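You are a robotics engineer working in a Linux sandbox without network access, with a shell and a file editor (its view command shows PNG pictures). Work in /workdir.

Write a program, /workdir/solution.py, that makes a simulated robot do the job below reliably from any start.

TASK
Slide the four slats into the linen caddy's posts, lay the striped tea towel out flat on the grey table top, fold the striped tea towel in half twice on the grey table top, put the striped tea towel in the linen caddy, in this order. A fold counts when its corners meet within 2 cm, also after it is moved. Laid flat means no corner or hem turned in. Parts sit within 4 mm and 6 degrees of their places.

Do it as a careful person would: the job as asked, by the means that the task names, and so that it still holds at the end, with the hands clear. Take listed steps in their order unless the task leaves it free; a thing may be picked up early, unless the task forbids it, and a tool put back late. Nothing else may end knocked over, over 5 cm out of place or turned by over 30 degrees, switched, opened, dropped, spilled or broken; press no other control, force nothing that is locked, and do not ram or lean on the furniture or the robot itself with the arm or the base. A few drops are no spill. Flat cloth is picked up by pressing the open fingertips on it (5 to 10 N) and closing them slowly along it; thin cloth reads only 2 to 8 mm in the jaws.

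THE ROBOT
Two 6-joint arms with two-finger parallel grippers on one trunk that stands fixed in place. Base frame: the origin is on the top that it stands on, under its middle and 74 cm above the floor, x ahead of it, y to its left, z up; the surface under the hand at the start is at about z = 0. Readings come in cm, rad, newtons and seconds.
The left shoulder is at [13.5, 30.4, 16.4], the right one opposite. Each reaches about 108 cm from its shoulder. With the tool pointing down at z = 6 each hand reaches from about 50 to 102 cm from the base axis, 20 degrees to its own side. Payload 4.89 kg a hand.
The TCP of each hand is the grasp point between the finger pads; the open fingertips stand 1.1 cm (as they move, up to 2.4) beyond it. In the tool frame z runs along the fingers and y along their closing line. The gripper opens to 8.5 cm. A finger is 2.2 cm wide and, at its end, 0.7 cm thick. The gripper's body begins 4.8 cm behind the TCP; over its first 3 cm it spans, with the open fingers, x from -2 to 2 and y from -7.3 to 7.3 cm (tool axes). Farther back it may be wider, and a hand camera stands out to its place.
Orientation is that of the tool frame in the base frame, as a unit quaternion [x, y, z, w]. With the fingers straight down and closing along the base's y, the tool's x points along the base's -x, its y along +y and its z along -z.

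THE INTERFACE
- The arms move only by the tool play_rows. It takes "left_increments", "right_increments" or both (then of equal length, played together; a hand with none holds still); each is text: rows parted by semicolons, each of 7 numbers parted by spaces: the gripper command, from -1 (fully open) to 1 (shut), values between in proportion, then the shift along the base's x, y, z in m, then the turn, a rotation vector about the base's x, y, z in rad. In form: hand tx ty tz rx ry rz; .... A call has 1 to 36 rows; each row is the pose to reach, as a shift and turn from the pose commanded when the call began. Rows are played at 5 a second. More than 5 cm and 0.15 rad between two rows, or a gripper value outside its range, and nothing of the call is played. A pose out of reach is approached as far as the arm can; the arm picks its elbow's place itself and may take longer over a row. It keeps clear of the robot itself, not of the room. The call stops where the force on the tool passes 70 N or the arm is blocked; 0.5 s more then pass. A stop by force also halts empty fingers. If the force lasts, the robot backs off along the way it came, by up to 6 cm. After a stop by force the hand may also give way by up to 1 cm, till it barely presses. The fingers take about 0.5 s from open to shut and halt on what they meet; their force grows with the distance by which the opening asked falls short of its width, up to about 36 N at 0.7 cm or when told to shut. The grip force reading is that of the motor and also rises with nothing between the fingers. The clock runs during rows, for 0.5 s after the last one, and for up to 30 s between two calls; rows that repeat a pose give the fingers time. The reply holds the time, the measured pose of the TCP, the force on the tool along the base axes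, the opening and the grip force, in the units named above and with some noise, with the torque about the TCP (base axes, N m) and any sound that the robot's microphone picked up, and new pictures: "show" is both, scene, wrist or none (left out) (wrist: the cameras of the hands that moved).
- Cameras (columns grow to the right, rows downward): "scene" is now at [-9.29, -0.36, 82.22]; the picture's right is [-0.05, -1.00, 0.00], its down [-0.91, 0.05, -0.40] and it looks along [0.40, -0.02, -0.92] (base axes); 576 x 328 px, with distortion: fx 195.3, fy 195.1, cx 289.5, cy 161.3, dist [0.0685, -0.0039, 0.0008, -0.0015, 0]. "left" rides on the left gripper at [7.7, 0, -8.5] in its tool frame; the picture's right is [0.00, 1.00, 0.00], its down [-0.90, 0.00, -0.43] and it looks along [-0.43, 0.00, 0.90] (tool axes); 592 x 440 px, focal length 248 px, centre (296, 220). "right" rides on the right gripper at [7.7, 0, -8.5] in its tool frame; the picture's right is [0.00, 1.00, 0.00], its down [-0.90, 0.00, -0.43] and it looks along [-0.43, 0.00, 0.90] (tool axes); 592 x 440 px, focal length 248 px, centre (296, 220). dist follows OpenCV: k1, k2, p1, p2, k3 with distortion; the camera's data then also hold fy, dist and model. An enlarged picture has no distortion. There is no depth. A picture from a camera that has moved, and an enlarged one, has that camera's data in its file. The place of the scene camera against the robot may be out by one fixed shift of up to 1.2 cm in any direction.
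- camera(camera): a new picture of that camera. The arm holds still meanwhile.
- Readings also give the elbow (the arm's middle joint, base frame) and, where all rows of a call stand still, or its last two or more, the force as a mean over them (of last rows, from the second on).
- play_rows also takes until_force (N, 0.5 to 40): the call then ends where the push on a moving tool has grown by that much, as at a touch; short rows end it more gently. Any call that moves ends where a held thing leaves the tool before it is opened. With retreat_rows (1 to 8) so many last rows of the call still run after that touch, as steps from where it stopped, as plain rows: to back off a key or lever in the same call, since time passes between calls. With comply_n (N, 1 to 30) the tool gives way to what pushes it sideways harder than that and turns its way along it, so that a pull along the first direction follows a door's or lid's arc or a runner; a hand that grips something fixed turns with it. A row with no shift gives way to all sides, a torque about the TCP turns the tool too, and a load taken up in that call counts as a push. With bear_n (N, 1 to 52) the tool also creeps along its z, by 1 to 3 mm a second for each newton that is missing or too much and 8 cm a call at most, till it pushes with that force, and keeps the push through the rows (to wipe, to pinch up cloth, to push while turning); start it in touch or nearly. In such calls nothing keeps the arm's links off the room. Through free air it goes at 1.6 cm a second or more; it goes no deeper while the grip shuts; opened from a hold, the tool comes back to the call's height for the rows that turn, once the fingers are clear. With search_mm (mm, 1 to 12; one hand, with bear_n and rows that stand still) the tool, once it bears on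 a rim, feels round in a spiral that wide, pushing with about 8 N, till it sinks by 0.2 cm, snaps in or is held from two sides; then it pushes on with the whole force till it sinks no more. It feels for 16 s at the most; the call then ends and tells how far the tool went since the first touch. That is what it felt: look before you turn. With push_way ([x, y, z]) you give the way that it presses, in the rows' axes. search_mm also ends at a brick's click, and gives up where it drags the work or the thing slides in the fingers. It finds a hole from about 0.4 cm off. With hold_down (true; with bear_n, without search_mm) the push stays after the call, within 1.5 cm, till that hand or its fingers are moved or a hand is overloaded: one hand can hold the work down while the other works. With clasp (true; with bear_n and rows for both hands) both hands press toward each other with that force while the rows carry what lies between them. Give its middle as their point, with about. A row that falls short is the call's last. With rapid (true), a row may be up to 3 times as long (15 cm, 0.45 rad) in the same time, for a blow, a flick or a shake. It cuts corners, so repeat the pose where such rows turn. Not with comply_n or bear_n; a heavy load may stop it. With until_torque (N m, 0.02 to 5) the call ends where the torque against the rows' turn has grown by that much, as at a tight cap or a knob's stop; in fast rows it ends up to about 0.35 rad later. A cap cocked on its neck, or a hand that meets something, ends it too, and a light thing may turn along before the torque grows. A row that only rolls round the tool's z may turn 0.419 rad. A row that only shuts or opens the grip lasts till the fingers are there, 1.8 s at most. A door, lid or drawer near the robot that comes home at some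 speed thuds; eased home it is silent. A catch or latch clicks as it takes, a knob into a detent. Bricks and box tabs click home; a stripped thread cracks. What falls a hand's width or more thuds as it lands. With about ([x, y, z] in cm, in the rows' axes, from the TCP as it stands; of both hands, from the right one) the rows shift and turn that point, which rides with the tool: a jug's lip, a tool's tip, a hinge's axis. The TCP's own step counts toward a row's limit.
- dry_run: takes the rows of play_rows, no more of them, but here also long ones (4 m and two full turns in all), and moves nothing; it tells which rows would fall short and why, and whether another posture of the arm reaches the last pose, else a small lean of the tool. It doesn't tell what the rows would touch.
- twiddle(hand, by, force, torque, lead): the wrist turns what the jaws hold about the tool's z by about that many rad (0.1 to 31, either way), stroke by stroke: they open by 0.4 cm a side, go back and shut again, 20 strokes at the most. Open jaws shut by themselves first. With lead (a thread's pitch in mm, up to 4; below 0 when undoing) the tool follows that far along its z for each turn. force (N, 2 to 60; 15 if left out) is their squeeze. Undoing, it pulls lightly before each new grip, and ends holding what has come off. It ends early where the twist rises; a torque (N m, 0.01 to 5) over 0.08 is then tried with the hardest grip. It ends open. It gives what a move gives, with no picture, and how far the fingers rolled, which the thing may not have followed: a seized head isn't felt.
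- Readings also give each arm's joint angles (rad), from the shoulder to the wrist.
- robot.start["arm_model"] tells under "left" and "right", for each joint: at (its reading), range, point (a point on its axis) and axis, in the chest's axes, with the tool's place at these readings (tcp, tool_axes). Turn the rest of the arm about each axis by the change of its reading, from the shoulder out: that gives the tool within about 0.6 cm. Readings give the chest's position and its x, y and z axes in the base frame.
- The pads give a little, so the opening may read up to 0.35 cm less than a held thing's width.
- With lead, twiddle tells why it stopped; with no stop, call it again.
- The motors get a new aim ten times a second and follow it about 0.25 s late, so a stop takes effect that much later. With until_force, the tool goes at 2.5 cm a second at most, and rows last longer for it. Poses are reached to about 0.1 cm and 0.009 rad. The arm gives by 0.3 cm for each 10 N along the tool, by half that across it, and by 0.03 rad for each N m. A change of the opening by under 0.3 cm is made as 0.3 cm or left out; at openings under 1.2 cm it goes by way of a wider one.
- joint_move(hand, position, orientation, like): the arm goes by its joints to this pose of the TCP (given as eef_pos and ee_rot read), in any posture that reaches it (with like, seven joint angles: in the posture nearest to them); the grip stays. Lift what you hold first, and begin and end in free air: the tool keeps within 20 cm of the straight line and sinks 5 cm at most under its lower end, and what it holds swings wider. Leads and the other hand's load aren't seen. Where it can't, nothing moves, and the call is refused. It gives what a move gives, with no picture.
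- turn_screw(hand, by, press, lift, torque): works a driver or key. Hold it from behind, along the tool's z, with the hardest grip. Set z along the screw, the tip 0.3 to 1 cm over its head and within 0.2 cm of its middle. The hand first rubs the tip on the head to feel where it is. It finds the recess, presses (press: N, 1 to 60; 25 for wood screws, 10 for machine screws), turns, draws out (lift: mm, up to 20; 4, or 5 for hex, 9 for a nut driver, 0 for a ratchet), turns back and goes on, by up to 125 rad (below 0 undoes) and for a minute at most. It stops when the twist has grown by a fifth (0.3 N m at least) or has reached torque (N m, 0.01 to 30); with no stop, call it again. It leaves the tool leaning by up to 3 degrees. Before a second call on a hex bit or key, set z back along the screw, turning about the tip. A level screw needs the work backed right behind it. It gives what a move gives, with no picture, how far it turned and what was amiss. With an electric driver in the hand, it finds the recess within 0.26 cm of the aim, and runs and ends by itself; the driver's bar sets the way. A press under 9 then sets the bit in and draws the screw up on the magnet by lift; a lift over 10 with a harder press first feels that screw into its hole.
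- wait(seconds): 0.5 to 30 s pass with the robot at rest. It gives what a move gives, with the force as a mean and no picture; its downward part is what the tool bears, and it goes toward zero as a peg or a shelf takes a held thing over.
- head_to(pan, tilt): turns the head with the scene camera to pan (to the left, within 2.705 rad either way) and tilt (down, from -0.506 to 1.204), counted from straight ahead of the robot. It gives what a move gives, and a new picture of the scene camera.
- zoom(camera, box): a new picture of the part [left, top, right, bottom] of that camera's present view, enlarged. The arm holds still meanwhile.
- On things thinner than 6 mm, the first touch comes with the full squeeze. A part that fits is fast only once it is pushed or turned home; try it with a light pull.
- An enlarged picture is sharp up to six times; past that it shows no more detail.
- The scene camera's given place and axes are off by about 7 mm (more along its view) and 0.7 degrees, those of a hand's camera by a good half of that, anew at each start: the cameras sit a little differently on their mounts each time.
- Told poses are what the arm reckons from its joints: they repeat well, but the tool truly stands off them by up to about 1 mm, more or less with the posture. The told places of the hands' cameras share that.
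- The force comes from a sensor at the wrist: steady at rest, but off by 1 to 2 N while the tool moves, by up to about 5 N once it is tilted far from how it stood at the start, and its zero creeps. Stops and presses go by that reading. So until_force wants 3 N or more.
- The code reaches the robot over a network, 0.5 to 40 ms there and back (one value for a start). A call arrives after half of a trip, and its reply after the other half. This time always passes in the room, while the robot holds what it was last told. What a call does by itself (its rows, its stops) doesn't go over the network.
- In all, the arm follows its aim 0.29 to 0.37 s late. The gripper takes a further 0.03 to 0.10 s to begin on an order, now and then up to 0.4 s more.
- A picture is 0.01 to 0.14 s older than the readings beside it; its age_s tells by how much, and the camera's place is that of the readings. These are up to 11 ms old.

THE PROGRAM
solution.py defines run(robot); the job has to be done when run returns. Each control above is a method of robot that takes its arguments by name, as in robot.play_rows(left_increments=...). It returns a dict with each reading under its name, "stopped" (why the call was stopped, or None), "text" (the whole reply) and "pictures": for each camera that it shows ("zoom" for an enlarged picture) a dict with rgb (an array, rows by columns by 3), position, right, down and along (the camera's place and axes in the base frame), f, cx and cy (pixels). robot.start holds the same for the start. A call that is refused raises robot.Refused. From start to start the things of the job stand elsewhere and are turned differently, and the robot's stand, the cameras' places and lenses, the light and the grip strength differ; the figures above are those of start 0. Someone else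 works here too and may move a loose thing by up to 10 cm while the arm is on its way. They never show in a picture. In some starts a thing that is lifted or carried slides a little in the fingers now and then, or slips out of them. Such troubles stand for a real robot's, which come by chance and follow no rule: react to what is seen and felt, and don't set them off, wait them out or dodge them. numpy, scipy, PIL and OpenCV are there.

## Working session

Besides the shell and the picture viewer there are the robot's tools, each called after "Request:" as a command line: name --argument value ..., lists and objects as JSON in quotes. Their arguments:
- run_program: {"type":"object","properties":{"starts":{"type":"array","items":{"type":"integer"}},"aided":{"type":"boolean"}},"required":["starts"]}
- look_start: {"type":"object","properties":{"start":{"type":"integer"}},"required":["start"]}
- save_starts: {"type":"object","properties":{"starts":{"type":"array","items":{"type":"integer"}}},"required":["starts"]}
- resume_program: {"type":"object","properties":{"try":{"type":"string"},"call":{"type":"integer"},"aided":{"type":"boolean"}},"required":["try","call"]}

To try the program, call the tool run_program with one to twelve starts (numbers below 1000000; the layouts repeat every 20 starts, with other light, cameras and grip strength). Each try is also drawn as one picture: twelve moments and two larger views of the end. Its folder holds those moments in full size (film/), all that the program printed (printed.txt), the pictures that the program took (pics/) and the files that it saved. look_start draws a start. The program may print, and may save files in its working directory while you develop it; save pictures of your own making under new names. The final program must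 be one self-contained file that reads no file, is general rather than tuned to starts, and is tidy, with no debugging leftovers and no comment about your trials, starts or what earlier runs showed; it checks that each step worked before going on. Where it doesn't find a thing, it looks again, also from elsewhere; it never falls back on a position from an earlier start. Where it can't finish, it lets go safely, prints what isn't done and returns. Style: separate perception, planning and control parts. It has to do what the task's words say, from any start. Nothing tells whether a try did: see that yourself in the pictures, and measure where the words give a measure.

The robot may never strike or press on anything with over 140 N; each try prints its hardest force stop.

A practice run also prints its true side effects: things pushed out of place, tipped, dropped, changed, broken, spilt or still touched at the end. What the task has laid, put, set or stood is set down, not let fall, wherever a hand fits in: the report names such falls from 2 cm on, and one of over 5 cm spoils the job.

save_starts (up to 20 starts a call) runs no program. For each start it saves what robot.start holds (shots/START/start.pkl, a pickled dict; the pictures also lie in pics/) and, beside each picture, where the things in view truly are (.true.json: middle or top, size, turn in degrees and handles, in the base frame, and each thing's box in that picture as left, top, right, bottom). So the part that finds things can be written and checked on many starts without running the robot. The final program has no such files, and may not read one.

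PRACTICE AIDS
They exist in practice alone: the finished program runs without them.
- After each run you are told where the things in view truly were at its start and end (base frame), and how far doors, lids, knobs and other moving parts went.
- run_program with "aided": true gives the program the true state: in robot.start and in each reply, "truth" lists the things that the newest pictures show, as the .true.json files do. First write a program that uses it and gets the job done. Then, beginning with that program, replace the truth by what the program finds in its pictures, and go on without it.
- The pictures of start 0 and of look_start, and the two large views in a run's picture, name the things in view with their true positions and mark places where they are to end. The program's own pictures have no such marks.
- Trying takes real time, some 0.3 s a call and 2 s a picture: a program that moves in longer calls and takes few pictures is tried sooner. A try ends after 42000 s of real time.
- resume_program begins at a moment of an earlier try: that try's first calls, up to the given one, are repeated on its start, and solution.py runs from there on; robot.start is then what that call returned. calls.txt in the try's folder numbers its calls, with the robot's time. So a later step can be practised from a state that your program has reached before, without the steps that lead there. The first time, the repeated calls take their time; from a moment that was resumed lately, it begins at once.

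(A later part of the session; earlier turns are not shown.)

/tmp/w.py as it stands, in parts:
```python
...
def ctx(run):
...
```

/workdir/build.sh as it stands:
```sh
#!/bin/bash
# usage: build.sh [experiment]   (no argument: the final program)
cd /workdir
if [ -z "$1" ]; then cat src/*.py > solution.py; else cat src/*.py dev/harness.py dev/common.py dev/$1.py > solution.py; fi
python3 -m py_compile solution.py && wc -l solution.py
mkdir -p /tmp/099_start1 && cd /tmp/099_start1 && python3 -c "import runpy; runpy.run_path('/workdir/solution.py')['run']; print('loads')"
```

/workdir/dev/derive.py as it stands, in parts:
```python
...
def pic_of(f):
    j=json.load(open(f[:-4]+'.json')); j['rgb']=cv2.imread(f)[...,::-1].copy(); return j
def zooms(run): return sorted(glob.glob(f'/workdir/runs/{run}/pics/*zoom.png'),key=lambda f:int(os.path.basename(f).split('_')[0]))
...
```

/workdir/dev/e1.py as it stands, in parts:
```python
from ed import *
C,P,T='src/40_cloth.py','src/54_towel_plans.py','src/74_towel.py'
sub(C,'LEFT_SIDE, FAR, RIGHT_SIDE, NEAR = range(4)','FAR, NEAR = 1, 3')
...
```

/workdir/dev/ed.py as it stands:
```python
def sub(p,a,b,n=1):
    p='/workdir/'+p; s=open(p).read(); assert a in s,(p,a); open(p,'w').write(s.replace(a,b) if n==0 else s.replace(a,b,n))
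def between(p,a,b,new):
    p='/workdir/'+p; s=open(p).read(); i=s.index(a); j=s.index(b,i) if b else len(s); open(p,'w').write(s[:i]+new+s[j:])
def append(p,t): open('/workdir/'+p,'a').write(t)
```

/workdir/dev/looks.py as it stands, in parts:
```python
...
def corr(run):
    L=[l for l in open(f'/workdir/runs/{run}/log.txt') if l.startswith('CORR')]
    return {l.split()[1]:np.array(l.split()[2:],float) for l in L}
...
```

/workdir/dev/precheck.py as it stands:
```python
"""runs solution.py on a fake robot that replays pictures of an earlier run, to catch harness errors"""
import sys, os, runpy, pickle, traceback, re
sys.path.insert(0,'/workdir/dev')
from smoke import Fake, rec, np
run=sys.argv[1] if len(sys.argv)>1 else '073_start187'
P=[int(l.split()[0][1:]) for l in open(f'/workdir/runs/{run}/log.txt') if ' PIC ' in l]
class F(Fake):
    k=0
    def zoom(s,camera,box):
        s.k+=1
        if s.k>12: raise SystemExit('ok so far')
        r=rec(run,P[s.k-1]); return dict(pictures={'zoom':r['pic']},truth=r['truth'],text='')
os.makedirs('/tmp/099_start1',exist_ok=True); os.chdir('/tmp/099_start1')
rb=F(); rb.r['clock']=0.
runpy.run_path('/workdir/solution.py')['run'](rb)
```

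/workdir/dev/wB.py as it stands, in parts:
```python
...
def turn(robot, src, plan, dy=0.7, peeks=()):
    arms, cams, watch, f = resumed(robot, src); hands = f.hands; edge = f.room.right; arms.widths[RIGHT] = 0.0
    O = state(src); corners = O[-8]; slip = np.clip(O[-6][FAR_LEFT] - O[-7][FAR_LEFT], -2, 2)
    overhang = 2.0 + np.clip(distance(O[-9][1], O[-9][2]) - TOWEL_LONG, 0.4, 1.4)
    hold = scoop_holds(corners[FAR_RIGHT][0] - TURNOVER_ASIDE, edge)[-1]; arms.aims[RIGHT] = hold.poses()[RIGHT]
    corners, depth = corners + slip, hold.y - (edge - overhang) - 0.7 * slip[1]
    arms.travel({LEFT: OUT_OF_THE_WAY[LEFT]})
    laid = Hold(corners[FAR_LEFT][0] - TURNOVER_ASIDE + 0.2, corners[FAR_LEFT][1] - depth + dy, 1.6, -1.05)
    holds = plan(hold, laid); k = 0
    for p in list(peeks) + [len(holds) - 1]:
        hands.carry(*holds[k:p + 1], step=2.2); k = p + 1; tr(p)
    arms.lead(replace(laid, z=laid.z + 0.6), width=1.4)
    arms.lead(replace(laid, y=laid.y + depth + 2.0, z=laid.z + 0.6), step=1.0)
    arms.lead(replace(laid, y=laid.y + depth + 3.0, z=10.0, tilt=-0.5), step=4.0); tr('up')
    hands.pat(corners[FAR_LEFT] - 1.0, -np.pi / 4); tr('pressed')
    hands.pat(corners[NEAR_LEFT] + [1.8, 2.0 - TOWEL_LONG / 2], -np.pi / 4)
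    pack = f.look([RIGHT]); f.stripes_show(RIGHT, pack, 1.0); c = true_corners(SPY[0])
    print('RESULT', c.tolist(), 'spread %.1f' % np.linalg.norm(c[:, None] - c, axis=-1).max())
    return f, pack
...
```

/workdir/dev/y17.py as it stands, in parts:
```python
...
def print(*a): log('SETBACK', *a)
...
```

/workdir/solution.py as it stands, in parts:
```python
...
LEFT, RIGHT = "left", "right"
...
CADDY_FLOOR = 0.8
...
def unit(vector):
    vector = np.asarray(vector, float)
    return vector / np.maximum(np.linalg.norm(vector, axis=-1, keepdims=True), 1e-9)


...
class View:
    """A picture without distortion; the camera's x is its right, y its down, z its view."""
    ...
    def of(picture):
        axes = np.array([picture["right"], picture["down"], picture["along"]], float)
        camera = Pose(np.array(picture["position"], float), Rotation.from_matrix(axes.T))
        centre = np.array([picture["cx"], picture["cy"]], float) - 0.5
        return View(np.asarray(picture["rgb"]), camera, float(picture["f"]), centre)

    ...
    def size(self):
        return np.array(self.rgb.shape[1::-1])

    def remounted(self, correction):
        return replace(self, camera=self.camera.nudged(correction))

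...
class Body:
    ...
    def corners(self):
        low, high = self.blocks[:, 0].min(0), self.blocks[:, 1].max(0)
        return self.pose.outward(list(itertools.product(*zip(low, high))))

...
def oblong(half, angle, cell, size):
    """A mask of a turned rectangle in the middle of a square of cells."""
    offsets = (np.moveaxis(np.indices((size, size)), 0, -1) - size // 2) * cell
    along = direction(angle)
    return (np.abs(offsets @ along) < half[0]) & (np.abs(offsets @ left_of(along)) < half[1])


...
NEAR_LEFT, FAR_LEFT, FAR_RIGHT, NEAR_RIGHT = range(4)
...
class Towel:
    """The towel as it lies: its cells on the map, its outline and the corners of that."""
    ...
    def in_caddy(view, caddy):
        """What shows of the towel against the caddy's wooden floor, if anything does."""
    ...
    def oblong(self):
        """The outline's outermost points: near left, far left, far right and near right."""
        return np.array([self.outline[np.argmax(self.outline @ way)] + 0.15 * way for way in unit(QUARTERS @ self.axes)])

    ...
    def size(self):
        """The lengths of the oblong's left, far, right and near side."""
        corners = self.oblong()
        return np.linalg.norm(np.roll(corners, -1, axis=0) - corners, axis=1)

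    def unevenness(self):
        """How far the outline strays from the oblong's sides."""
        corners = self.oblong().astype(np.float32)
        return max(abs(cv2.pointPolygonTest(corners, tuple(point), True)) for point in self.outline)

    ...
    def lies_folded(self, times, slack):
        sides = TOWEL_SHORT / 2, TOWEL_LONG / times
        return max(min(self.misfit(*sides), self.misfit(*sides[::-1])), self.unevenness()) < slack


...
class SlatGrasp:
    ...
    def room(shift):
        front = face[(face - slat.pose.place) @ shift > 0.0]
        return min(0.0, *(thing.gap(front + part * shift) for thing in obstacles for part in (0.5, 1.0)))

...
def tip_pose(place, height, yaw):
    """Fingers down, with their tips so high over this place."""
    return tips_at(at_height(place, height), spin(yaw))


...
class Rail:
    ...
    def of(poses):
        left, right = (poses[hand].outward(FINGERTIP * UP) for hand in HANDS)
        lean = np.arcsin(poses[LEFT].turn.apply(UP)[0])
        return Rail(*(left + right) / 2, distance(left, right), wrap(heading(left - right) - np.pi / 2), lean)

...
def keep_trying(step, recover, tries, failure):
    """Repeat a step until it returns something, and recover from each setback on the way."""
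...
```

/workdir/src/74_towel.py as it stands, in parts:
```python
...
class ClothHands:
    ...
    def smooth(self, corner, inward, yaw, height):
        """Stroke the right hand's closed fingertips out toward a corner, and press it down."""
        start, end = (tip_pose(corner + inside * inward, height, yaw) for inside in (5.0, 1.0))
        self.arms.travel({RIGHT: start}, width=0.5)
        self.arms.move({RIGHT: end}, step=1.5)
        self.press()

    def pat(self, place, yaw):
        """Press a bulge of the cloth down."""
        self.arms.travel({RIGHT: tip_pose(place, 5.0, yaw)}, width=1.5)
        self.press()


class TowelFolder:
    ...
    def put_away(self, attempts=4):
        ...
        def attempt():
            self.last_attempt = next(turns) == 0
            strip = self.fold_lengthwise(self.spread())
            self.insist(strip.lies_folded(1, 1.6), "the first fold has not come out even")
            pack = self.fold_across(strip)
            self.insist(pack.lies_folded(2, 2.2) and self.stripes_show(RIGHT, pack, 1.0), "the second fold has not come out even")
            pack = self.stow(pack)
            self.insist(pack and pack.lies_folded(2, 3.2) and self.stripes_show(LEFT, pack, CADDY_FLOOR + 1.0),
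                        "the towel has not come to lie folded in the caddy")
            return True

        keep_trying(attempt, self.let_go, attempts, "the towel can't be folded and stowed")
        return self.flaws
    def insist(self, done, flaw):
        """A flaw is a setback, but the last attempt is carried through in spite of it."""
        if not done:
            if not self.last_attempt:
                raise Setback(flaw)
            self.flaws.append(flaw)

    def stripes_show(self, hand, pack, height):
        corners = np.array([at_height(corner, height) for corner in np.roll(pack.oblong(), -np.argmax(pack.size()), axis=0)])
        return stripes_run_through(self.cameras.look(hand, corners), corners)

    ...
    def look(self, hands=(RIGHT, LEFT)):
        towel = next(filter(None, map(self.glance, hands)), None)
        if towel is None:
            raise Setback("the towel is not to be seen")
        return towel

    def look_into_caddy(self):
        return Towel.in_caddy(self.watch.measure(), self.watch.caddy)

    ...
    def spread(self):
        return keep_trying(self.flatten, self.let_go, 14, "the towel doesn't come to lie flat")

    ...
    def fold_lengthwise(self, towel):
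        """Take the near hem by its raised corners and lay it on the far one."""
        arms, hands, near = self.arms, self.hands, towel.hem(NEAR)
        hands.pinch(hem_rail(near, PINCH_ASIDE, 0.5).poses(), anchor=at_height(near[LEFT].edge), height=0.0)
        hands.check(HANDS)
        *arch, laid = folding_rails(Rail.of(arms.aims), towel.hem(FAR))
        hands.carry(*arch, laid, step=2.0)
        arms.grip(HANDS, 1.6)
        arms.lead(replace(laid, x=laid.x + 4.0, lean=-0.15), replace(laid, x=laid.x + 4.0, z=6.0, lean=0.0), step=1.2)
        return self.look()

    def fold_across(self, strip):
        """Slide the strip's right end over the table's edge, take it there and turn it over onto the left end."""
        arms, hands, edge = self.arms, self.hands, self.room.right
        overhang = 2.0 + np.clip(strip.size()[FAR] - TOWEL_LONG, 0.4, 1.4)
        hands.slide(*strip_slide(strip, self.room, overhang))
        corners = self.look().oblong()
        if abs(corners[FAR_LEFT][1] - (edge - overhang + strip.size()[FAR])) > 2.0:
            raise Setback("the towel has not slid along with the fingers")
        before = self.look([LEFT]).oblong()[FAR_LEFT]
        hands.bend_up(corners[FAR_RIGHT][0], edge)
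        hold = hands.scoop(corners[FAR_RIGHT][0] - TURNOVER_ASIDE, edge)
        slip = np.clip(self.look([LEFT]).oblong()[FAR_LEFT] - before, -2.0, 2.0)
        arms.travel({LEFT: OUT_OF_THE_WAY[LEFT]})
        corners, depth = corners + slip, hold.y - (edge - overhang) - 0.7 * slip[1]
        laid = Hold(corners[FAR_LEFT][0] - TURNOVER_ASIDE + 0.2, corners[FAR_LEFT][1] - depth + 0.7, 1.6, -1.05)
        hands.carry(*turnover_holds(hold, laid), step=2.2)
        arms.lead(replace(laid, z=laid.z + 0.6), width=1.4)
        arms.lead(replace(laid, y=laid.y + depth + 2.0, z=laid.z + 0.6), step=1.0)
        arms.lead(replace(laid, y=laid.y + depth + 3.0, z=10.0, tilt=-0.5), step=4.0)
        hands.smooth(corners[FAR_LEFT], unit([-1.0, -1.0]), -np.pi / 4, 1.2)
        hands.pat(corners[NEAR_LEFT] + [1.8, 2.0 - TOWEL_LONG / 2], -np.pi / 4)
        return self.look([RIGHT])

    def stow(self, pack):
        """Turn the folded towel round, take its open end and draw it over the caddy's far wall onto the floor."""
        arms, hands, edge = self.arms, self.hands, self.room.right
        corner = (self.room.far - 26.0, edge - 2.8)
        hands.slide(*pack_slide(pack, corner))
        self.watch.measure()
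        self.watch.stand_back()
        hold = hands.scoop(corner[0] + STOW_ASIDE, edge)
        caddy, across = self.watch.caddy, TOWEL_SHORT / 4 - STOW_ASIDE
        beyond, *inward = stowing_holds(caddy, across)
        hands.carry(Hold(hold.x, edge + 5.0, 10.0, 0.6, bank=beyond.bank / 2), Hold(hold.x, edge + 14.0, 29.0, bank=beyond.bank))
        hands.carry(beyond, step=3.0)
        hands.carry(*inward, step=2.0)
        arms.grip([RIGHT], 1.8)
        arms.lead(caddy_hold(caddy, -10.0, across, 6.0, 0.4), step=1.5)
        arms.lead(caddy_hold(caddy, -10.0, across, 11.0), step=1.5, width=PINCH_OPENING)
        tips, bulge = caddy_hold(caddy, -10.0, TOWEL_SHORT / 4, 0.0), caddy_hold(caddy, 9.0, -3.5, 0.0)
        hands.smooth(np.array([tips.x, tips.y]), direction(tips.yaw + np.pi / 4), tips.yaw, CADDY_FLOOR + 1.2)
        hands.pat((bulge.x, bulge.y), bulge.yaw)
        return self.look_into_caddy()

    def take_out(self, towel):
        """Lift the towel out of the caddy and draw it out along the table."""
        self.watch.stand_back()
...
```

View /workdir/v/a.png

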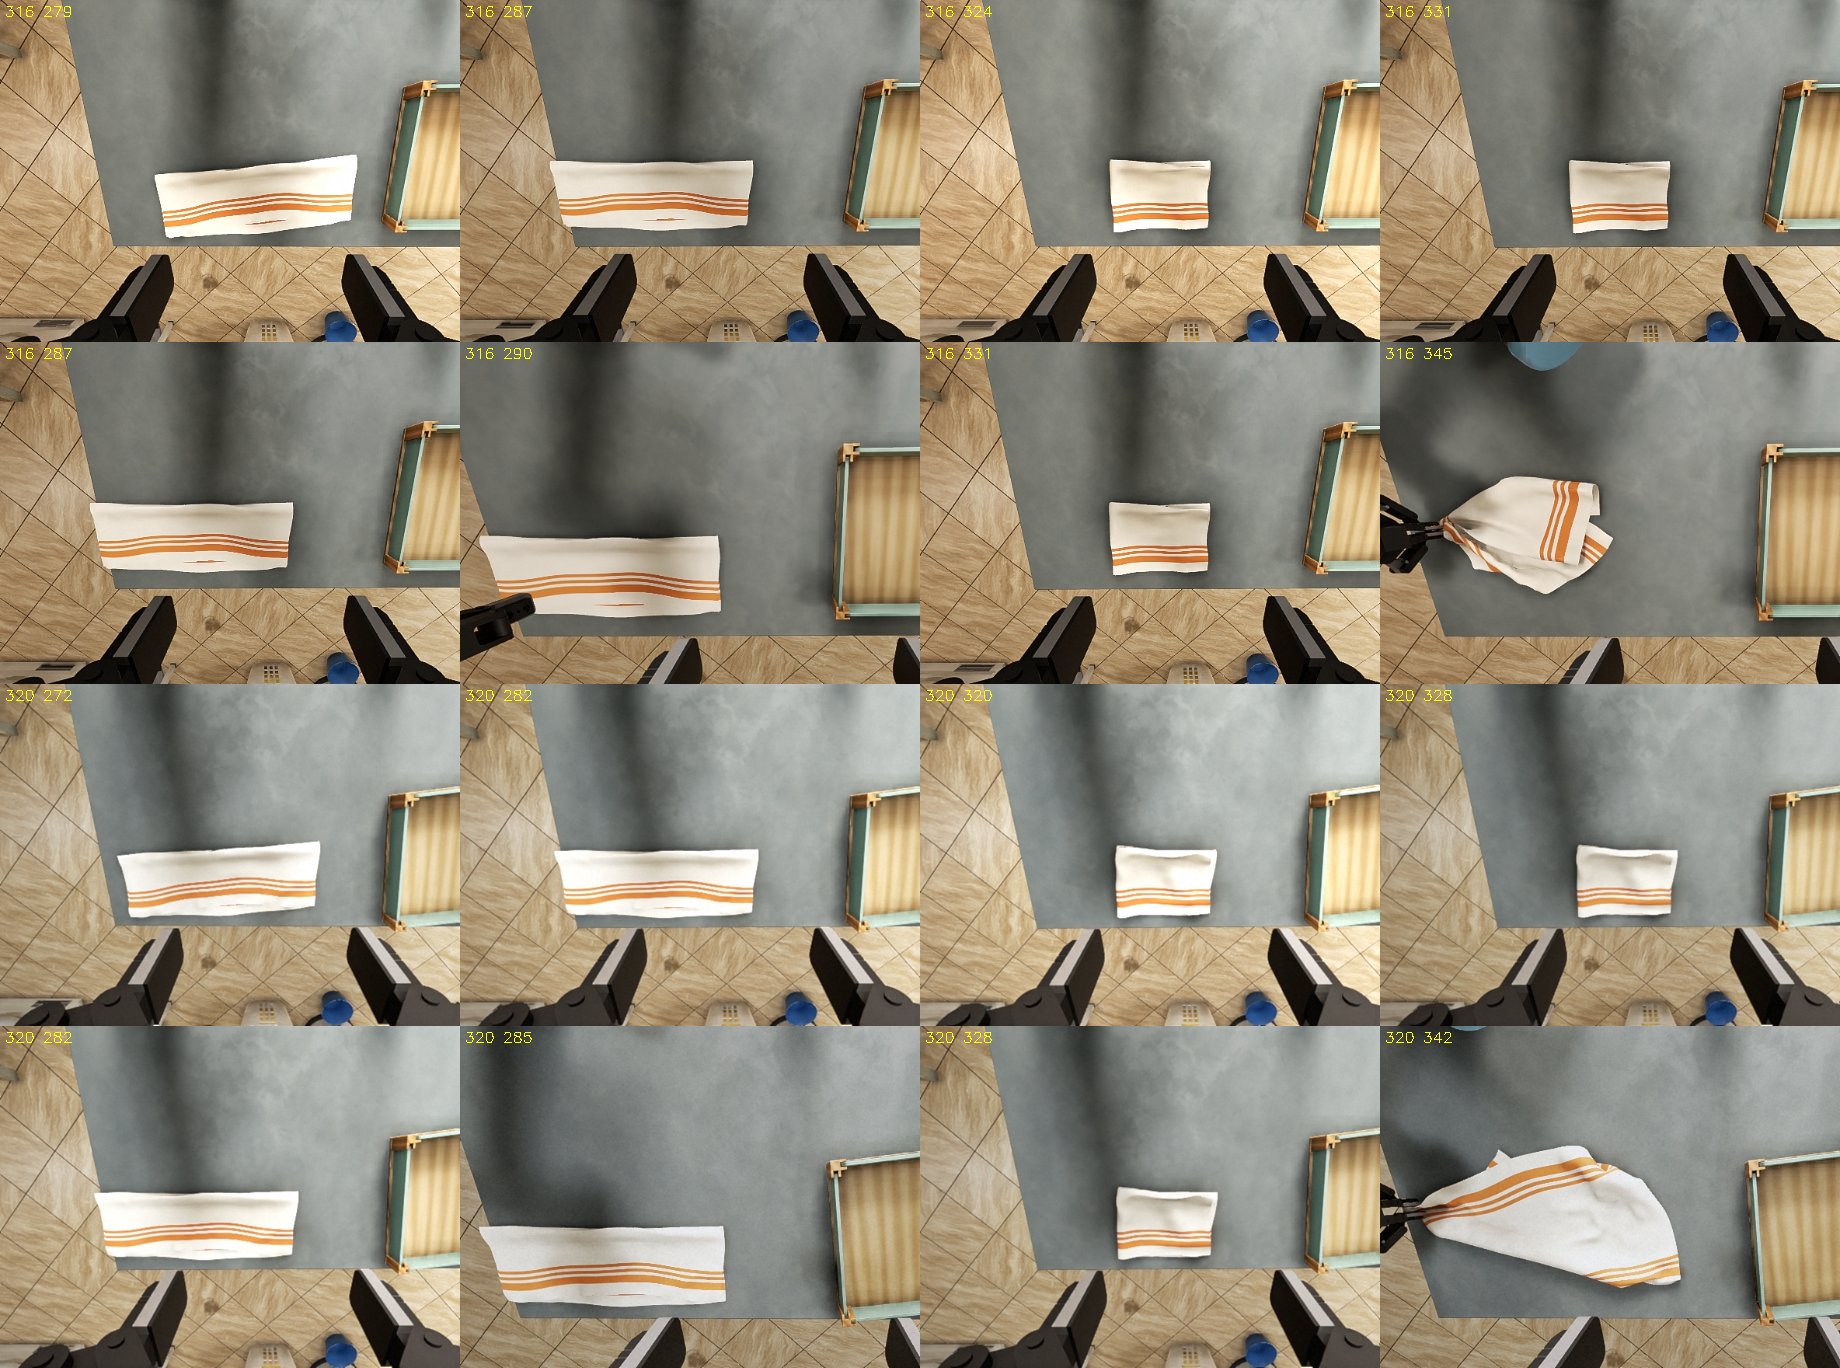

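```bash
cd /workdir; python3 - <<'E'
import sys; sys.path.insert(0,'dev')
from ed import *
f='src/74_towel.py'
between(f,'            strip = self.fold_lengthwise(self.spread())','            return True\n\n        keep_trying(attempt','            self.stow(self.fold_across(self.fold_lengthwise(self.spread())))\n')
sub(f,'''z=6.0, lean=0.0), step=1.2)
        return self.look()
''','''z=6.0, lean=0.0), step=1.2)
        strip = self.look()
        self.insist(strip.lies_folded(1, 1.6), "the first fold has not come out even")
        return strip
''')
sub(f,"hands.smooth(corners[FAR_LEFT], unit([-1.0, -1.0]), -np.pi / 4, 1.2)","hands.pat(corners[FAR_LEFT] - 1.0, -np.pi / 4)")
sub(f,'''        return self.look([RIGHT])
''','''        pack = self.look([RIGHT])
        stray = np.abs(pack.oblong()[FAR_LEFT] - corners[FAR_LEFT]).max()
        self.insist(stray < 1.5 and pack.lies_folded(2, 2.8) and self.stripes_show(RIGHT, pack, 1.0),
                    "the second fold has not come out even")
        return pack
''')
sub(f,'''bulge.yaw)
        return self.look_into_caddy()
''','''bulge.yaw)
        pack = self.look_into_caddy()
        self.insist(pack and pack.lies_folded(2, 4.0) and self.stripes_show(LEFT, pack, CADDY_FLOOR + 1.0),
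                    "the towel has not come to lie folded in the caddy")
''')
sub(f,"for inside in (5.0, 1.0))","for inside in (2.6, 1.2))")
sub(f,'''"""Press a bulge of the cloth down."""''','''"""Press a bulge or a raised corner of the cloth down."""''')
sub(f,"tip_pose(place, 5.0, yaw)}, width=1.5)","tip_pose(place, 4.5, yaw)}, width=1.5)")
E
./build.sh; python3 dev/precheck.py | tail -1; sed -n '/def put_away/,/def stripes_show/p' solution.py; cat > /tmp/w4.py <<'E'
import sys; sys.path.insert(0,'/tmp')
from w import *
for s in range(312,324):
    run=f'117_start{s}'; corr,room=ctx(run); z=zooms(run); v=View.of(pic_of(z[-2])).remounted(corr[LEFT])
    t=Towel.in_caddy(v,room.caddy); print(s,t.size(),'%.1f'%t.unevenness())
E
python3 /tmp/w4.py
```

```text
2113 solution.py
loads
    def put_away(self, attempts=4):
        """Do it all, from the start again where a step fails; returns what is amiss after the last attempt."""
        turns = iter(range(attempts - 1, -1, -1))

        def attempt():
            self.last_attempt = next(turns) == 0
            self.stow(self.fold_across(self.fold_lengthwise(self.spread())))
            return True

        keep_trying(attempt, self.let_go, attempts, "the towel can't be folded and stowed")
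        return self.flaws

    def insist(self, done, flaw):
        """A flaw is a setback, but the last attempt is carried through in spite of it."""
        if not done:
            if not self.last_attempt:
                raise Setback(flaw)
            self.flaws.append(flaw)

    def stripes_show(self, hand, pack, height):
312 [22.1 16.2 22.6 16.8] 1.2
313 [22.7 16.2 21.7 15.8] 1.8
314 [23.6 16.2 22.2 14.9] 1.5
315 [22.8 15.2 20.6 15. ] 1.6
316 [22.6 15.6 23.2 17.2] 1.4
317 [22.1 16.2 23.5 15.1] 1.1
318 [22.7 16.  22.9 15.5] 1.3
319 [22.7 15.9 22.8 15.3] 1.2
320 [22.8 16.2 22.8 15.1] 1.2
321 [22.9 15.7 22.8 15.2] 1.3
322 [22.9 15.5 22.8 15.1] 1.2
323 [23.1 15.8 21.1 16. ] 1.6ok so far
```

```bash
cd /workdir && ls && ls old && ./build.sh && wc -l solution.py && cp solution.py old/final_v3.py && cp -r src old/src_v17 && md5sum solution.py
```

```text
__pycache__
build.sh
bw.sh
dev
model
old
pics
runs
shots
solution.py
src
start0
v
zb.sh
final_v1.py
final_v2.py
src_v1
src_v10
src_v11
src_v12
src_v13
src_v14
src_v15
src_v16
src_v2
src_v3
src_v4
src_v5
src_v6
src_v7
src_v8
src_v9
2113 solution.py
loads
2113 solution.py
df37c92135d3737a2945123368361024  solution.py
```

Request:
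run_program --starts '[324,325,326,327,328,329,330,331,332,333,334,335]'

```text
start 324: the program ran to its end; ended at 589 s after 301 calls; force stops 0; side effects: none; picture: runs/124_start324/film.png
truly, at the start (base frame, cm): linen caddy middle [54.1, 16.8, 3.2], turned 93.0 degrees; long green slat middle [47.8, 34.2, 3.3], turned -173.0 degrees; short green slat middle [47.4, 37.6, 3.3], turned -173.0 degrees; short green slat middle [47.0, 41.0, 3.3], turned -173.0 degrees; long green slat middle [46.6, 44.3, 3.3], turned -173.0 degrees; striped tea towel middle [49.3, -17.4, 2.1], its own corners [[37.4, -19.8, 0.1], [40.9, -10.3, 0.1], [46.0, -10.1, 0.1], [58.1, -24.0, 0.1]], 21% lying open; grey table top top [32.0, -1.0, 0.0], turned 90.0 degrees; linen caddy top [54.1, 16.8, 0.8], turned 93.0 degrees; slat rack middle [47.2, 39.3, 1.1], turned 97.0 degrees
truly, at the end (base frame, cm): linen caddy middle [54.0, 16.8, 3.2], turned 92.0 degrees; long green slat middle [54.4, 5.9, 3.3], turned -178.0 degrees; short green slat middle [67.9, 17.6, 3.3], turned -88.0 degrees; short green slat middle [40.1, 16.2, 3.3], turned -88.0 degrees; long green slat middle [53.5, 27.8, 3.3], turned -177.0 degrees; striped tea towel middle [53.6, 17.1, 1.3], its own corners [[41.4, 22.6, 1.2], [42.4, 23.5, 1.5], [41.6, 23.5, 1.0], [42.1, 23.4, 1.1]], 27% lying open; grey table top top [32.0, -1.0, 0.0], turned 90.0 degrees; linen caddy top [54.0, 16.8, 0.8], turned 92.0 degrees; slat rack middle [47.2, 39.3, 1.1], turned 97.0 degrees
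Done: the folded towel lies in the finished caddy.

start 325: the program ran to its end; ended at 644 s after 334 calls; force stops 0; side effects: none; picture: runs/124_start325/film.png
truly, at the start (base frame, cm): linen caddy middle [45.5, 7.5, 3.2], turned 90.0 degrees; long green slat middle [42.3, 23.8, 3.3], turned 176.0 degrees; short green slat middle [42.6, 27.2, 3.3], turned 176.0 degrees; short green slat middle [42.8, 30.6, 3.3], turned 176.0 degrees; long green slat middle [43.0, 34.0, 3.3], turned 176.0 degrees; striped tea towel middle [44.3, -27.4, 2.1], its own corners [[32.4, -29.8, 0.1], [35.9, -20.3, 0.1], [41.0, -20.1, 0.1], [53.1, -34.0, 0.1]], 21% lying open; grey table top top [27.0, -11.0, 0.0], turned 90.0 degrees; linen caddy top [45.5, 7.5, 0.8], turned 90.0 degrees; slat rack middle [42.7, 28.9, 1.1], turned 86.0 degrees
truly, at the end (base frame, cm): linen caddy middle [45.5, 7.5, 3.2], turned 90.0 degrees; long green slat middle [45.5, -3.5, 3.3], turned 180.0 degrees; short green slat middle [59.5, 7.3, 3.3], turned 90.0 degrees; short green slat middle [31.6, 7.5, 3.3], turned 90.0 degrees; long green slat middle [45.5, 18.5, 3.3], turned 180.0 degrees; striped tea towel middle [46.8, 7.9, 1.3], its own corners [[37.1, 16.2, 1.6], [36.4, 12.3, 1.2], [35.1, 13.7, 1.1], [34.9, 14.0, 0.9]], 27% lying open; grey table top top [27.0, -11.0, 0.0], turned 90.0 degrees; linen caddy top [45.5, 7.5, 0.8], turned 90.0 degrees; slat rack middle [42.7, 29.0, 1.1], turned 86.0 degrees
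Setback: stopped in row 3 (left hand): the held thing left the tool; the commanded pose is now the measured one
Done: the folded towel lies in the finished caddy.

start 326: the program ran to its end; ended at 935 s after 455 calls; force stops 0; side effects: none; picture: runs/124_start326/film.png
truly, at the start (base frame, cm): linen caddy middle [45.5, 7.5, 3.2], turned 90.0 degrees; long green slat middle [44.4, 23.2, 3.3], turned -176.0 degrees; short green slat middle [44.2, 26.6, 3.3], turned -176.0 degrees; short green slat middle [44.0, 30.0, 3.3], turned -176.0 degrees; long green slat middle [43.8, 33.4, 3.3], turned -176.0 degrees; striped tea towel middle [44.3, -27.4, 2.1], its own corners [[32.4, -29.8, 0.1], [35.9, -20.3, 0.1], [41.0, -20.1, 0.1], [53.1, -34.0, 0.1]], 21% lying open; grey table top top [27.0, -11.0, 0.0], turned 90.0 degrees; linen caddy top [45.5, 7.5, 0.8], turned 90.0 degrees; slat rack middle [44.1, 28.3, 1.1], turned 94.0 degrees
truly, at the end (base frame, cm): linen caddy middle [45.5, 7.5, 3.2], turned 90.0 degrees; long green slat middle [45.5, -3.5, 3.3], turned 180.0 degrees; short green slat middle [59.5, 7.4, 3.3], turned -90.0 degrees; short green slat middle [31.5, 7.3, 3.3], turned -90.0 degrees; long green slat middle [45.5, 18.4, 3.3], turned -180.0 degrees; striped tea towel middle [45.8, 7.7, 1.2], its own corners [[33.7, 13.9, 1.9], [33.9, 12.8, 1.2], [34.7, 13.9, 1.1], [34.1, 13.9, 0.9]], 26% lying open; grey table top top [27.0, -11.0, 0.0], turned 90.0 degrees; linen caddy top [45.5, 7.5, 0.8], turned 90.0 degrees; slat rack middle [44.1, 28.3, 1.1], turned 94.0 degrees
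Setback: the fingers don't get hold of the towel
Done: the folded towel lies in the finished caddy.

start 327: the program ran to its end; ended at 571 s after 294 calls; force stops 0; side effects: none; picture: runs/124_start327/film.png
truly, at the start (base frame, cm): linen caddy middle [40.5, 7.5, 3.2], turned 90.0 degrees; long green slat middle [42.6, 23.0, 3.3], turned -178.0 degrees; short green slat middle [42.5, 26.4, 3.3], turned -178.0 degrees; short green slat middle [42.4, 29.8, 3.3], turned -178.0 degrees; long green slat middle [42.3, 33.2, 3.3], turned -178.0 degrees; striped tea towel middle [39.3, -27.4, 2.1], its own corners [[27.4, -29.8, 0.1], [30.9, -20.3, 0.1], [36.0, -20.1, 0.1], [48.1, -34.0, 0.1]], 21% lying open; grey table top top [22.0, -11.0, 0.0], turned 90.0 degrees; linen caddy top [40.5, 7.5, 0.8], turned 90.0 degrees; slat rack middle [42.4, 28.1, 1.1], turned 92.0 degrees
truly, at the end (base frame, cm): linen caddy middle [40.5, 7.5, 3.2], turned 90.0 degrees; long green slat middle [40.7, -3.4, 3.3], turned -180.0 degrees; short green slat middle [54.5, 7.5, 3.3], turned -90.0 degrees; short green slat middle [26.6, 7.5, 3.3], turned -90.0 degrees; long green slat middle [40.6, 18.5, 3.3], turned -180.0 degrees; striped tea towel middle [40.2, 7.7, 1.4], its own corners [[28.3, 13.5, 1.3], [28.7, 14.1, 1.5], [28.6, 14.0, 1.0], [28.8, 13.8, 1.1]], 26% lying open; grey table top top [22.0, -11.0, 0.0], turned 90.0 degrees; linen caddy top [40.5, 7.5, 0.8], turned 90.0 degrees; slat rack middle [42.4, 28.6, 1.1], turned 92.0 degrees
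Done: the folded towel lies in the finished caddy.

start 328: the program ran to its end; ended at 576 s after 294 calls; force stops 0; side effects: none; picture: runs/124_start328/film.png
truly, at the start (base frame, cm): linen caddy middle [48.4, 7.9, 3.2], turned 92.0 degrees; long green slat middle [44.3, 23.7, 3.3], turned -179.0 degrees; short green slat middle [44.3, 27.1, 3.3], turned -179.0 degrees; short green slat middle [44.2, 30.5, 3.3], turned -179.0 degrees; long green slat middle [44.2, 33.9, 3.3], turned -179.0 degrees; striped tea towel middle [44.3, -27.4, 2.1], its own corners [[32.4, -29.8, 0.1], [35.9, -20.3, 0.1], [41.0, -20.1, 0.1], [53.1, -34.0, 0.1]], 21% lying open; grey table top top [27.0, -11.0, 0.0], turned 90.0 degrees; linen caddy top [48.4, 7.9, 0.8], turned 92.0 degrees; slat rack middle [44.2, 28.8, 1.1], turned 91.0 degrees
truly, at the end (base frame, cm): linen caddy middle [48.5, 7.9, 3.2], turned 92.0 degrees; long green slat middle [48.9, -3.0, 3.3], turned -178.0 degrees; short green slat middle [62.4, 8.6, 3.3], turned 92.0 degrees; short green slat middle [34.6, 7.4, 3.3], turned 92.0 degrees; long green slat middle [48.0, 18.8, 3.3], turned -178.0 degrees; striped tea towel middle [48.3, 8.1, 1.3], its own corners [[36.3, 14.2, 1.4], [37.3, 14.6, 1.5], [36.7, 15.3, 1.0], [36.8, 14.7, 1.1]], 27% lying open; grey table top top [27.0, -11.0, 0.0], turned 90.0 degrees; linen caddy top [48.5, 7.9, 0.8], turned 92.0 degrees; slat rack middle [44.2, 28.8, 1.1], turned 90.0 degrees
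Done: the folded towel lies in the finished caddy.

start 329: the program ran to its end; ended at 572 s after 283 calls; force stops 0; side effects: none; picture: runs/124_start329/film.png
truly, at the start (base frame, cm): linen caddy middle [40.5, 7.5, 3.2], turned 90.0 degrees; long green slat middle [38.7, 22.7, 3.3], turned -179.0 degrees; short green slat middle [38.7, 26.1, 3.3], turned -179.0 degrees; short green slat middle [38.6, 29.5, 3.3], turned -179.0 degrees; long green slat middle [38.6, 32.9, 3.3], turned -179.0 degrees; striped tea towel middle [39.3, -27.4, 2.1], its own corners [[27.4, -29.8, 0.1], [30.9, -20.3, 0.1], [36.0, -20.1, 0.1], [48.1, -34.0, 0.1]], 21% lying open; grey table top top [22.0, -11.0, 0.0], turned 90.0 degrees; linen caddy top [40.5, 7.5, 0.8], turned 90.0 degrees; slat rack middle [38.7, 27.8, 1.1], turned 91.0 degrees
truly, at the end (base frame, cm): linen caddy middle [40.5, 7.5, 3.2], turned 90.0 degrees; long green slat middle [40.5, -3.5, 3.3], turned 180.0 degrees; short green slat middle [54.4, 7.6, 3.3], turned -90.0 degrees; short green slat middle [26.5, 7.5, 3.3], turned -90.0 degrees; long green slat middle [40.5, 18.4, 3.3], turned -180.0 degrees; striped tea towel middle [40.0, 7.8, 1.4], its own corners [[28.5, 13.5, 1.2], [28.4, 14.0, 1.4], [28.1, 14.2, 0.9], [28.3, 14.1, 1.1]], 26% lying open; grey table top top [22.0, -11.0, 0.0], turned 90.0 degrees; linen caddy top [40.5, 7.5, 0.8], turned 90.0 degrees; slat rack middle [38.7, 27.8, 1.1], turned 91.0 degrees
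Done: the folded towel lies in the finished caddy.

start 330: the program ran to its end; ended at 569 s after 291 calls; force stops 0; side effects: none; picture: runs/124_start330/film.png
truly, at the start (base frame, cm): linen caddy middle [45.5, 7.5, 3.2], turned 90.0 degrees; long green slat middle [42.0, 23.6, 3.3], turned 176.0 degrees; short green slat middle [42.3, 27.0, 3.3], turned 176.0 degrees; short green slat middle [42.5, 30.4, 3.3], turned 176.0 degrees; long green slat middle [42.8, 33.8, 3.3], turned 176.0 degrees; striped tea towel middle [44.3, -27.4, 2.1], its own corners [[32.4, -29.8, 0.1], [35.9, -20.3, 0.1], [41.0, -20.1, 0.1], [53.1, -34.0, 0.1]], 21% lying open; grey table top top [27.0, -11.0, 0.0], turned 90.0 degrees; linen caddy top [45.5, 7.5, 0.8], turned 90.0 degrees; slat rack middle [42.4, 28.7, 1.1], turned 86.0 degrees
truly, at the end (base frame, cm): linen caddy middle [45.5, 7.4, 3.2], turned 90.0 degrees; long green slat middle [45.5, -3.5, 3.3], turned 180.0 degrees; short green slat middle [59.5, 7.4, 3.3], turned 90.0 degrees; short green slat middle [31.7, 7.5, 3.3], turned 90.0 degrees; long green slat middle [45.5, 18.3, 3.3], turned 180.0 degrees; striped tea towel middle [45.5, 7.5, 1.3], its own corners [[33.4, 13.4, 1.2], [34.2, 13.0, 1.3], [33.3, 10.6, 0.9], [33.2, 13.4, 0.9]], 26% lying open; grey table top top [27.0, -11.0, 0.0], turned 90.0 degrees; linen caddy top [45.5, 7.4, 0.8], turned 90.0 degrees; slat rack middle [42.4, 28.5, 1.1], turned 86.0 degrees
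Done: the folded towel lies in the finished caddy.

start 331: the program ran to its end; ended at 900 s after 463 calls; force stops 0; side effects: none; picture: runs/124_start331/film.png
truly, at the start (base frame, cm): linen caddy middle [45.5, 7.5, 3.2], turned 90.0 degrees; long green slat middle [42.7, 23.5, 3.3], turned -174.0 degrees; short green slat middle [42.3, 26.9, 3.3], turned -174.0 degrees; short green slat middle [41.9, 30.3, 3.3], turned -174.0 degrees; long green slat middle [41.6, 33.7, 3.3], turned -174.0 degrees; striped tea towel middle [44.3, -27.4, 2.1], its own corners [[32.4, -29.8, 0.1], [35.9, -20.3, 0.1], [41.0, -20.1, 0.1], [53.1, -34.0, 0.1]], 21% lying open; grey table top top [27.0, -11.0, 0.0], turned 90.0 degrees; linen caddy top [45.5, 7.5, 0.8], turned 90.0 degrees; slat rack middle [42.1, 28.6, 1.1], turned 96.0 degrees
truly, at the end (base frame, cm): linen caddy middle [45.5, 7.5, 3.2], turned 90.0 degrees; long green slat middle [45.5, -3.6, 3.3], turned -180.0 degrees; short green slat middle [59.4, 7.6, 3.3], turned -90.0 degrees; short green slat middle [31.5, 7.3, 3.3], turned -90.0 degrees; long green slat middle [45.4, 18.4, 3.3], turned -180.0 degrees; striped tea towel middle [45.4, 7.3, 1.2], its own corners [[33.7, 13.5, 1.9], [33.8, 13.3, 1.4], [33.5, 12.9, 1.1], [33.4, 13.0, 0.9]], 27% lying open; grey table top top [27.0, -11.0, 0.0], turned 90.0 degrees; linen caddy top [45.5, 7.5, 0.8], turned 90.0 degrees; slat rack middle [42.1, 28.4, 1.1], turned 96.0 degrees
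Setback: stopped in row 3 (left hand): the held thing left the tool; the commanded pose is now the measured one
Done: the folded towel lies in the finished caddy.

start 332: the program ran to its end; ended at 3537 s after 1495 calls; force stops 0; side effects: none; picture: runs/124_start332/film.png
truly, at the start (base frame, cm): linen caddy middle [50.5, 7.5, 3.2], turned 90.0 degrees; long green slat middle [52.8, 23.3, 3.3], turned 177.0 degrees; short green slat middle [53.0, 26.7, 3.3], turned 177.0 degrees; short green slat middle [53.1, 30.1, 3.3], turned 177.0 degrees; long green slat middle [53.3, 33.5, 3.3], turned 177.0 degrees; striped tea towel middle [49.3, -27.4, 2.1], its own corners [[37.4, -29.8, 0.1], [40.9, -20.3, 0.1], [46.0, -20.1, 0.1], [58.1, -34.0, 0.1]], 21% lying open; grey table top top [32.0, -11.0, 0.0], turned 90.0 degrees; linen caddy top [50.5, 7.5, 0.8], turned 90.0 degrees; slat rack middle [53.0, 28.4, 1.1], turned 87.0 degrees
truly, at the end (base frame, cm): linen caddy middle [50.5, 7.5, 3.2], turned 90.0 degrees; long green slat middle [50.5, -3.4, 3.3], turned 180.0 degrees; short green slat middle [64.4, 7.5, 3.3], turned 90.0 degrees; short green slat middle [36.5, 7.6, 3.3], turned 90.0 degrees; long green slat middle [50.5, 18.5, 3.3], turned 180.0 degrees; striped tea towel middle [50.4, 7.9, 1.4], its own corners [[38.8, 13.4, 1.2], [38.5, 13.6, 1.3], [38.6, 14.2, 0.9], [38.6, 13.3, 1.1]], 26% lying open; grey table top top [32.0, -11.0, 0.0], turned 90.0 degrees; linen caddy top [50.5, 7.5, 0.8], turned 90.0 degrees; slat rack middle [53.0, 28.4, 1.1], turned 87.0 degrees
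Setback: stopped in row 10 (left hand): the held thing left the tool; the commanded pose is now the measured one
Setback: stopped in row 3 (left hand): the held thing left the tool; the commanded pose is now the measured one
Setback: the second fold has not come out even
Setback: no second corner is within reach
Setback: the towel doesn't come to lie flat
Setback: the towel doesn't come to lie flat
Done: the folded towel lies in the finished caddy.

start 333: the program ran to its end; ended at 563 s after 289 calls; force stops 0; side effects: none; picture: runs/124_start333/film.png
truly, at the start (base frame, cm): linen caddy middle [49.4, 6.6, 3.2], turned 89.0 degrees; long green slat middle [48.6, 23.6, 3.3], turned 171.0 degrees; short green slat middle [49.1, 27.0, 3.3], turned 171.0 degrees; short green slat middle [49.6, 30.4, 3.3], turned 171.0 degrees; long green slat middle [50.1, 33.7, 3.3], turned 171.0 degrees; striped tea towel middle [44.3, -27.4, 2.1], its own corners [[32.4, -29.8, 0.1], [35.9, -20.3, 0.1], [41.0, -20.1, 0.1], [53.1, -34.0, 0.1]], 21% lying open; grey table top top [27.0, -11.0, 0.0], turned 90.0 degrees; linen caddy top [49.4, 6.6, 0.8], turned 89.0 degrees; slat rack middle [49.4, 28.7, 1.1], turned 81.0 degrees
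truly, at the end (base frame, cm): linen caddy middle [49.4, 6.6, 3.2], turned 89.0 degrees; long green slat middle [49.3, -4.4, 3.3], turned 179.0 degrees; short green slat middle [63.4, 6.4, 3.3], turned 89.0 degrees; short green slat middle [35.5, 6.7, 3.3], turned 89.0 degrees; long green slat middle [49.5, 17.5, 3.3], turned 179.0 degrees; striped tea towel middle [49.8, 7.0, 1.4], its own corners [[38.0, 13.1, 1.2], [38.2, 13.1, 1.6], [38.5, 13.9, 0.9], [38.7, 14.0, 1.1]], 27% lying open; grey table top top [27.0, -11.0, 0.0], turned 90.0 degrees; linen caddy top [49.4, 6.6, 0.8], turned 89.0 degrees; slat rack middle [49.4, 28.6, 1.1], turned 81.0 degrees
Done: the folded towel lies in the finished caddy.

start 334: the program ran to its end; ended at 546 s after 286 calls; force stops 0; side effects: none; picture: runs/124_start334/film.png
truly, at the start (base frame, cm): linen caddy middle [50.5, 7.5, 3.2], turned 90.0 degrees; long green slat middle [52.5, 23.0, 3.3], turned 176.0 degrees; short green slat middle [52.8, 26.4, 3.3], turned 176.0 degrees; short green slat middle [53.0, 29.8, 3.3], turned 176.0 degrees; long green slat middle [53.3, 33.2, 3.3], turned 176.0 degrees; striped tea towel middle [49.3, -27.4, 2.1], its own corners [[37.4, -29.8, 0.1], [40.9, -20.3, 0.1], [46.0, -20.1, 0.1], [58.1, -34.0, 0.1]], 21% lying open; grey table top top [32.0, -11.0, 0.0], turned 90.0 degrees; linen caddy top [50.5, 7.5, 0.8], turned 90.0 degrees; slat rack middle [52.9, 28.1, 1.1], turned 86.0 degrees
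truly, at the end (base frame, cm): linen caddy middle [50.5, 7.5, 3.2], turned 90.0 degrees; long green slat middle [50.4, -3.4, 3.3], turned 180.0 degrees; short green slat middle [64.4, 7.5, 3.3], turned 90.0 degrees; short green slat middle [36.5, 7.6, 3.3], turned 90.0 degrees; long green slat middle [50.6, 18.5, 3.3], turned -180.0 degrees; striped tea towel middle [50.5, 7.5, 1.4], its own corners [[38.9, 13.1, 1.3], [38.8, 13.9, 1.6], [38.7, 13.6, 0.9], [38.9, 13.4, 1.1]], 27% lying open; grey table top top [32.0, -11.0, 0.0], turned 90.0 degrees; linen caddy top [50.5, 7.5, 0.8], turned 90.0 degrees; slat rack middle [52.9, 28.2, 1.1], turned 86.0 degrees
Done: the folded towel lies in the finished caddy.

start 335: the program ran to its end; ended at 1384 s after 625 calls; force stops 0; side effects: none; picture: runs/124_start335/film.png
truly, at the start (base frame, cm): linen caddy middle [45.5, 7.5, 3.2], turned 90.0 degrees; long green slat middle [43.8, 22.6, 3.3], turned -179.0 degrees; short green slat middle [43.7, 26.0, 3.3], turned -179.0 degrees; short green slat middle [43.6, 29.4, 3.3], turned -179.0 degrees; long green slat middle [43.6, 32.8, 3.3], turned -179.0 degrees; striped tea towel middle [44.3, -27.4, 2.1], its own corners [[32.4, -29.8, 0.1], [35.9, -20.3, 0.1], [41.0, -20.1, 0.1], [53.1, -34.0, 0.1]], 21% lying open; grey table top top [27.0, -11.0, 0.0], turned 90.0 degrees; linen caddy top [45.5, 7.5, 0.8], turned 90.0 degrees; slat rack middle [43.7, 27.7, 1.1], turned 91.0 degrees
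truly, at the end (base frame, cm): linen caddy middle [45.5, 7.5, 3.2], turned 90.0 degrees; long green slat middle [45.5, -3.4, 3.3], turned -180.0 degrees; short green slat middle [59.5, 7.5, 3.3], turned -90.0 degrees; short green slat middle [31.6, 7.5, 3.3], turned -90.0 degrees; long green slat middle [45.5, 18.5, 3.3], turned 180.0 degrees; striped tea towel middle [45.4, 8.2, 1.2], its own corners [[33.5, 14.0, 0.9], [33.9, 13.5, 1.1], [33.0, 13.6, 1.2], [33.7, 14.3, 1.1]], 27% lying open; grey table top top [27.0, -11.0, 0.0], turned 90.0 degrees; linen caddy top [45.5, 7.5, 0.8], turned 90.0 degrees; slat rack middle [43.7, 27.9, 1.1], turned 91.0 degrees
Setback: stopped in row 15 (left hand): the held thing left the tool; the commanded pose is now the measured one
Setback: the second fold has not come out even
Setback: no second corner is within reach
Done: the folded towel lies in the finished caddy.
```

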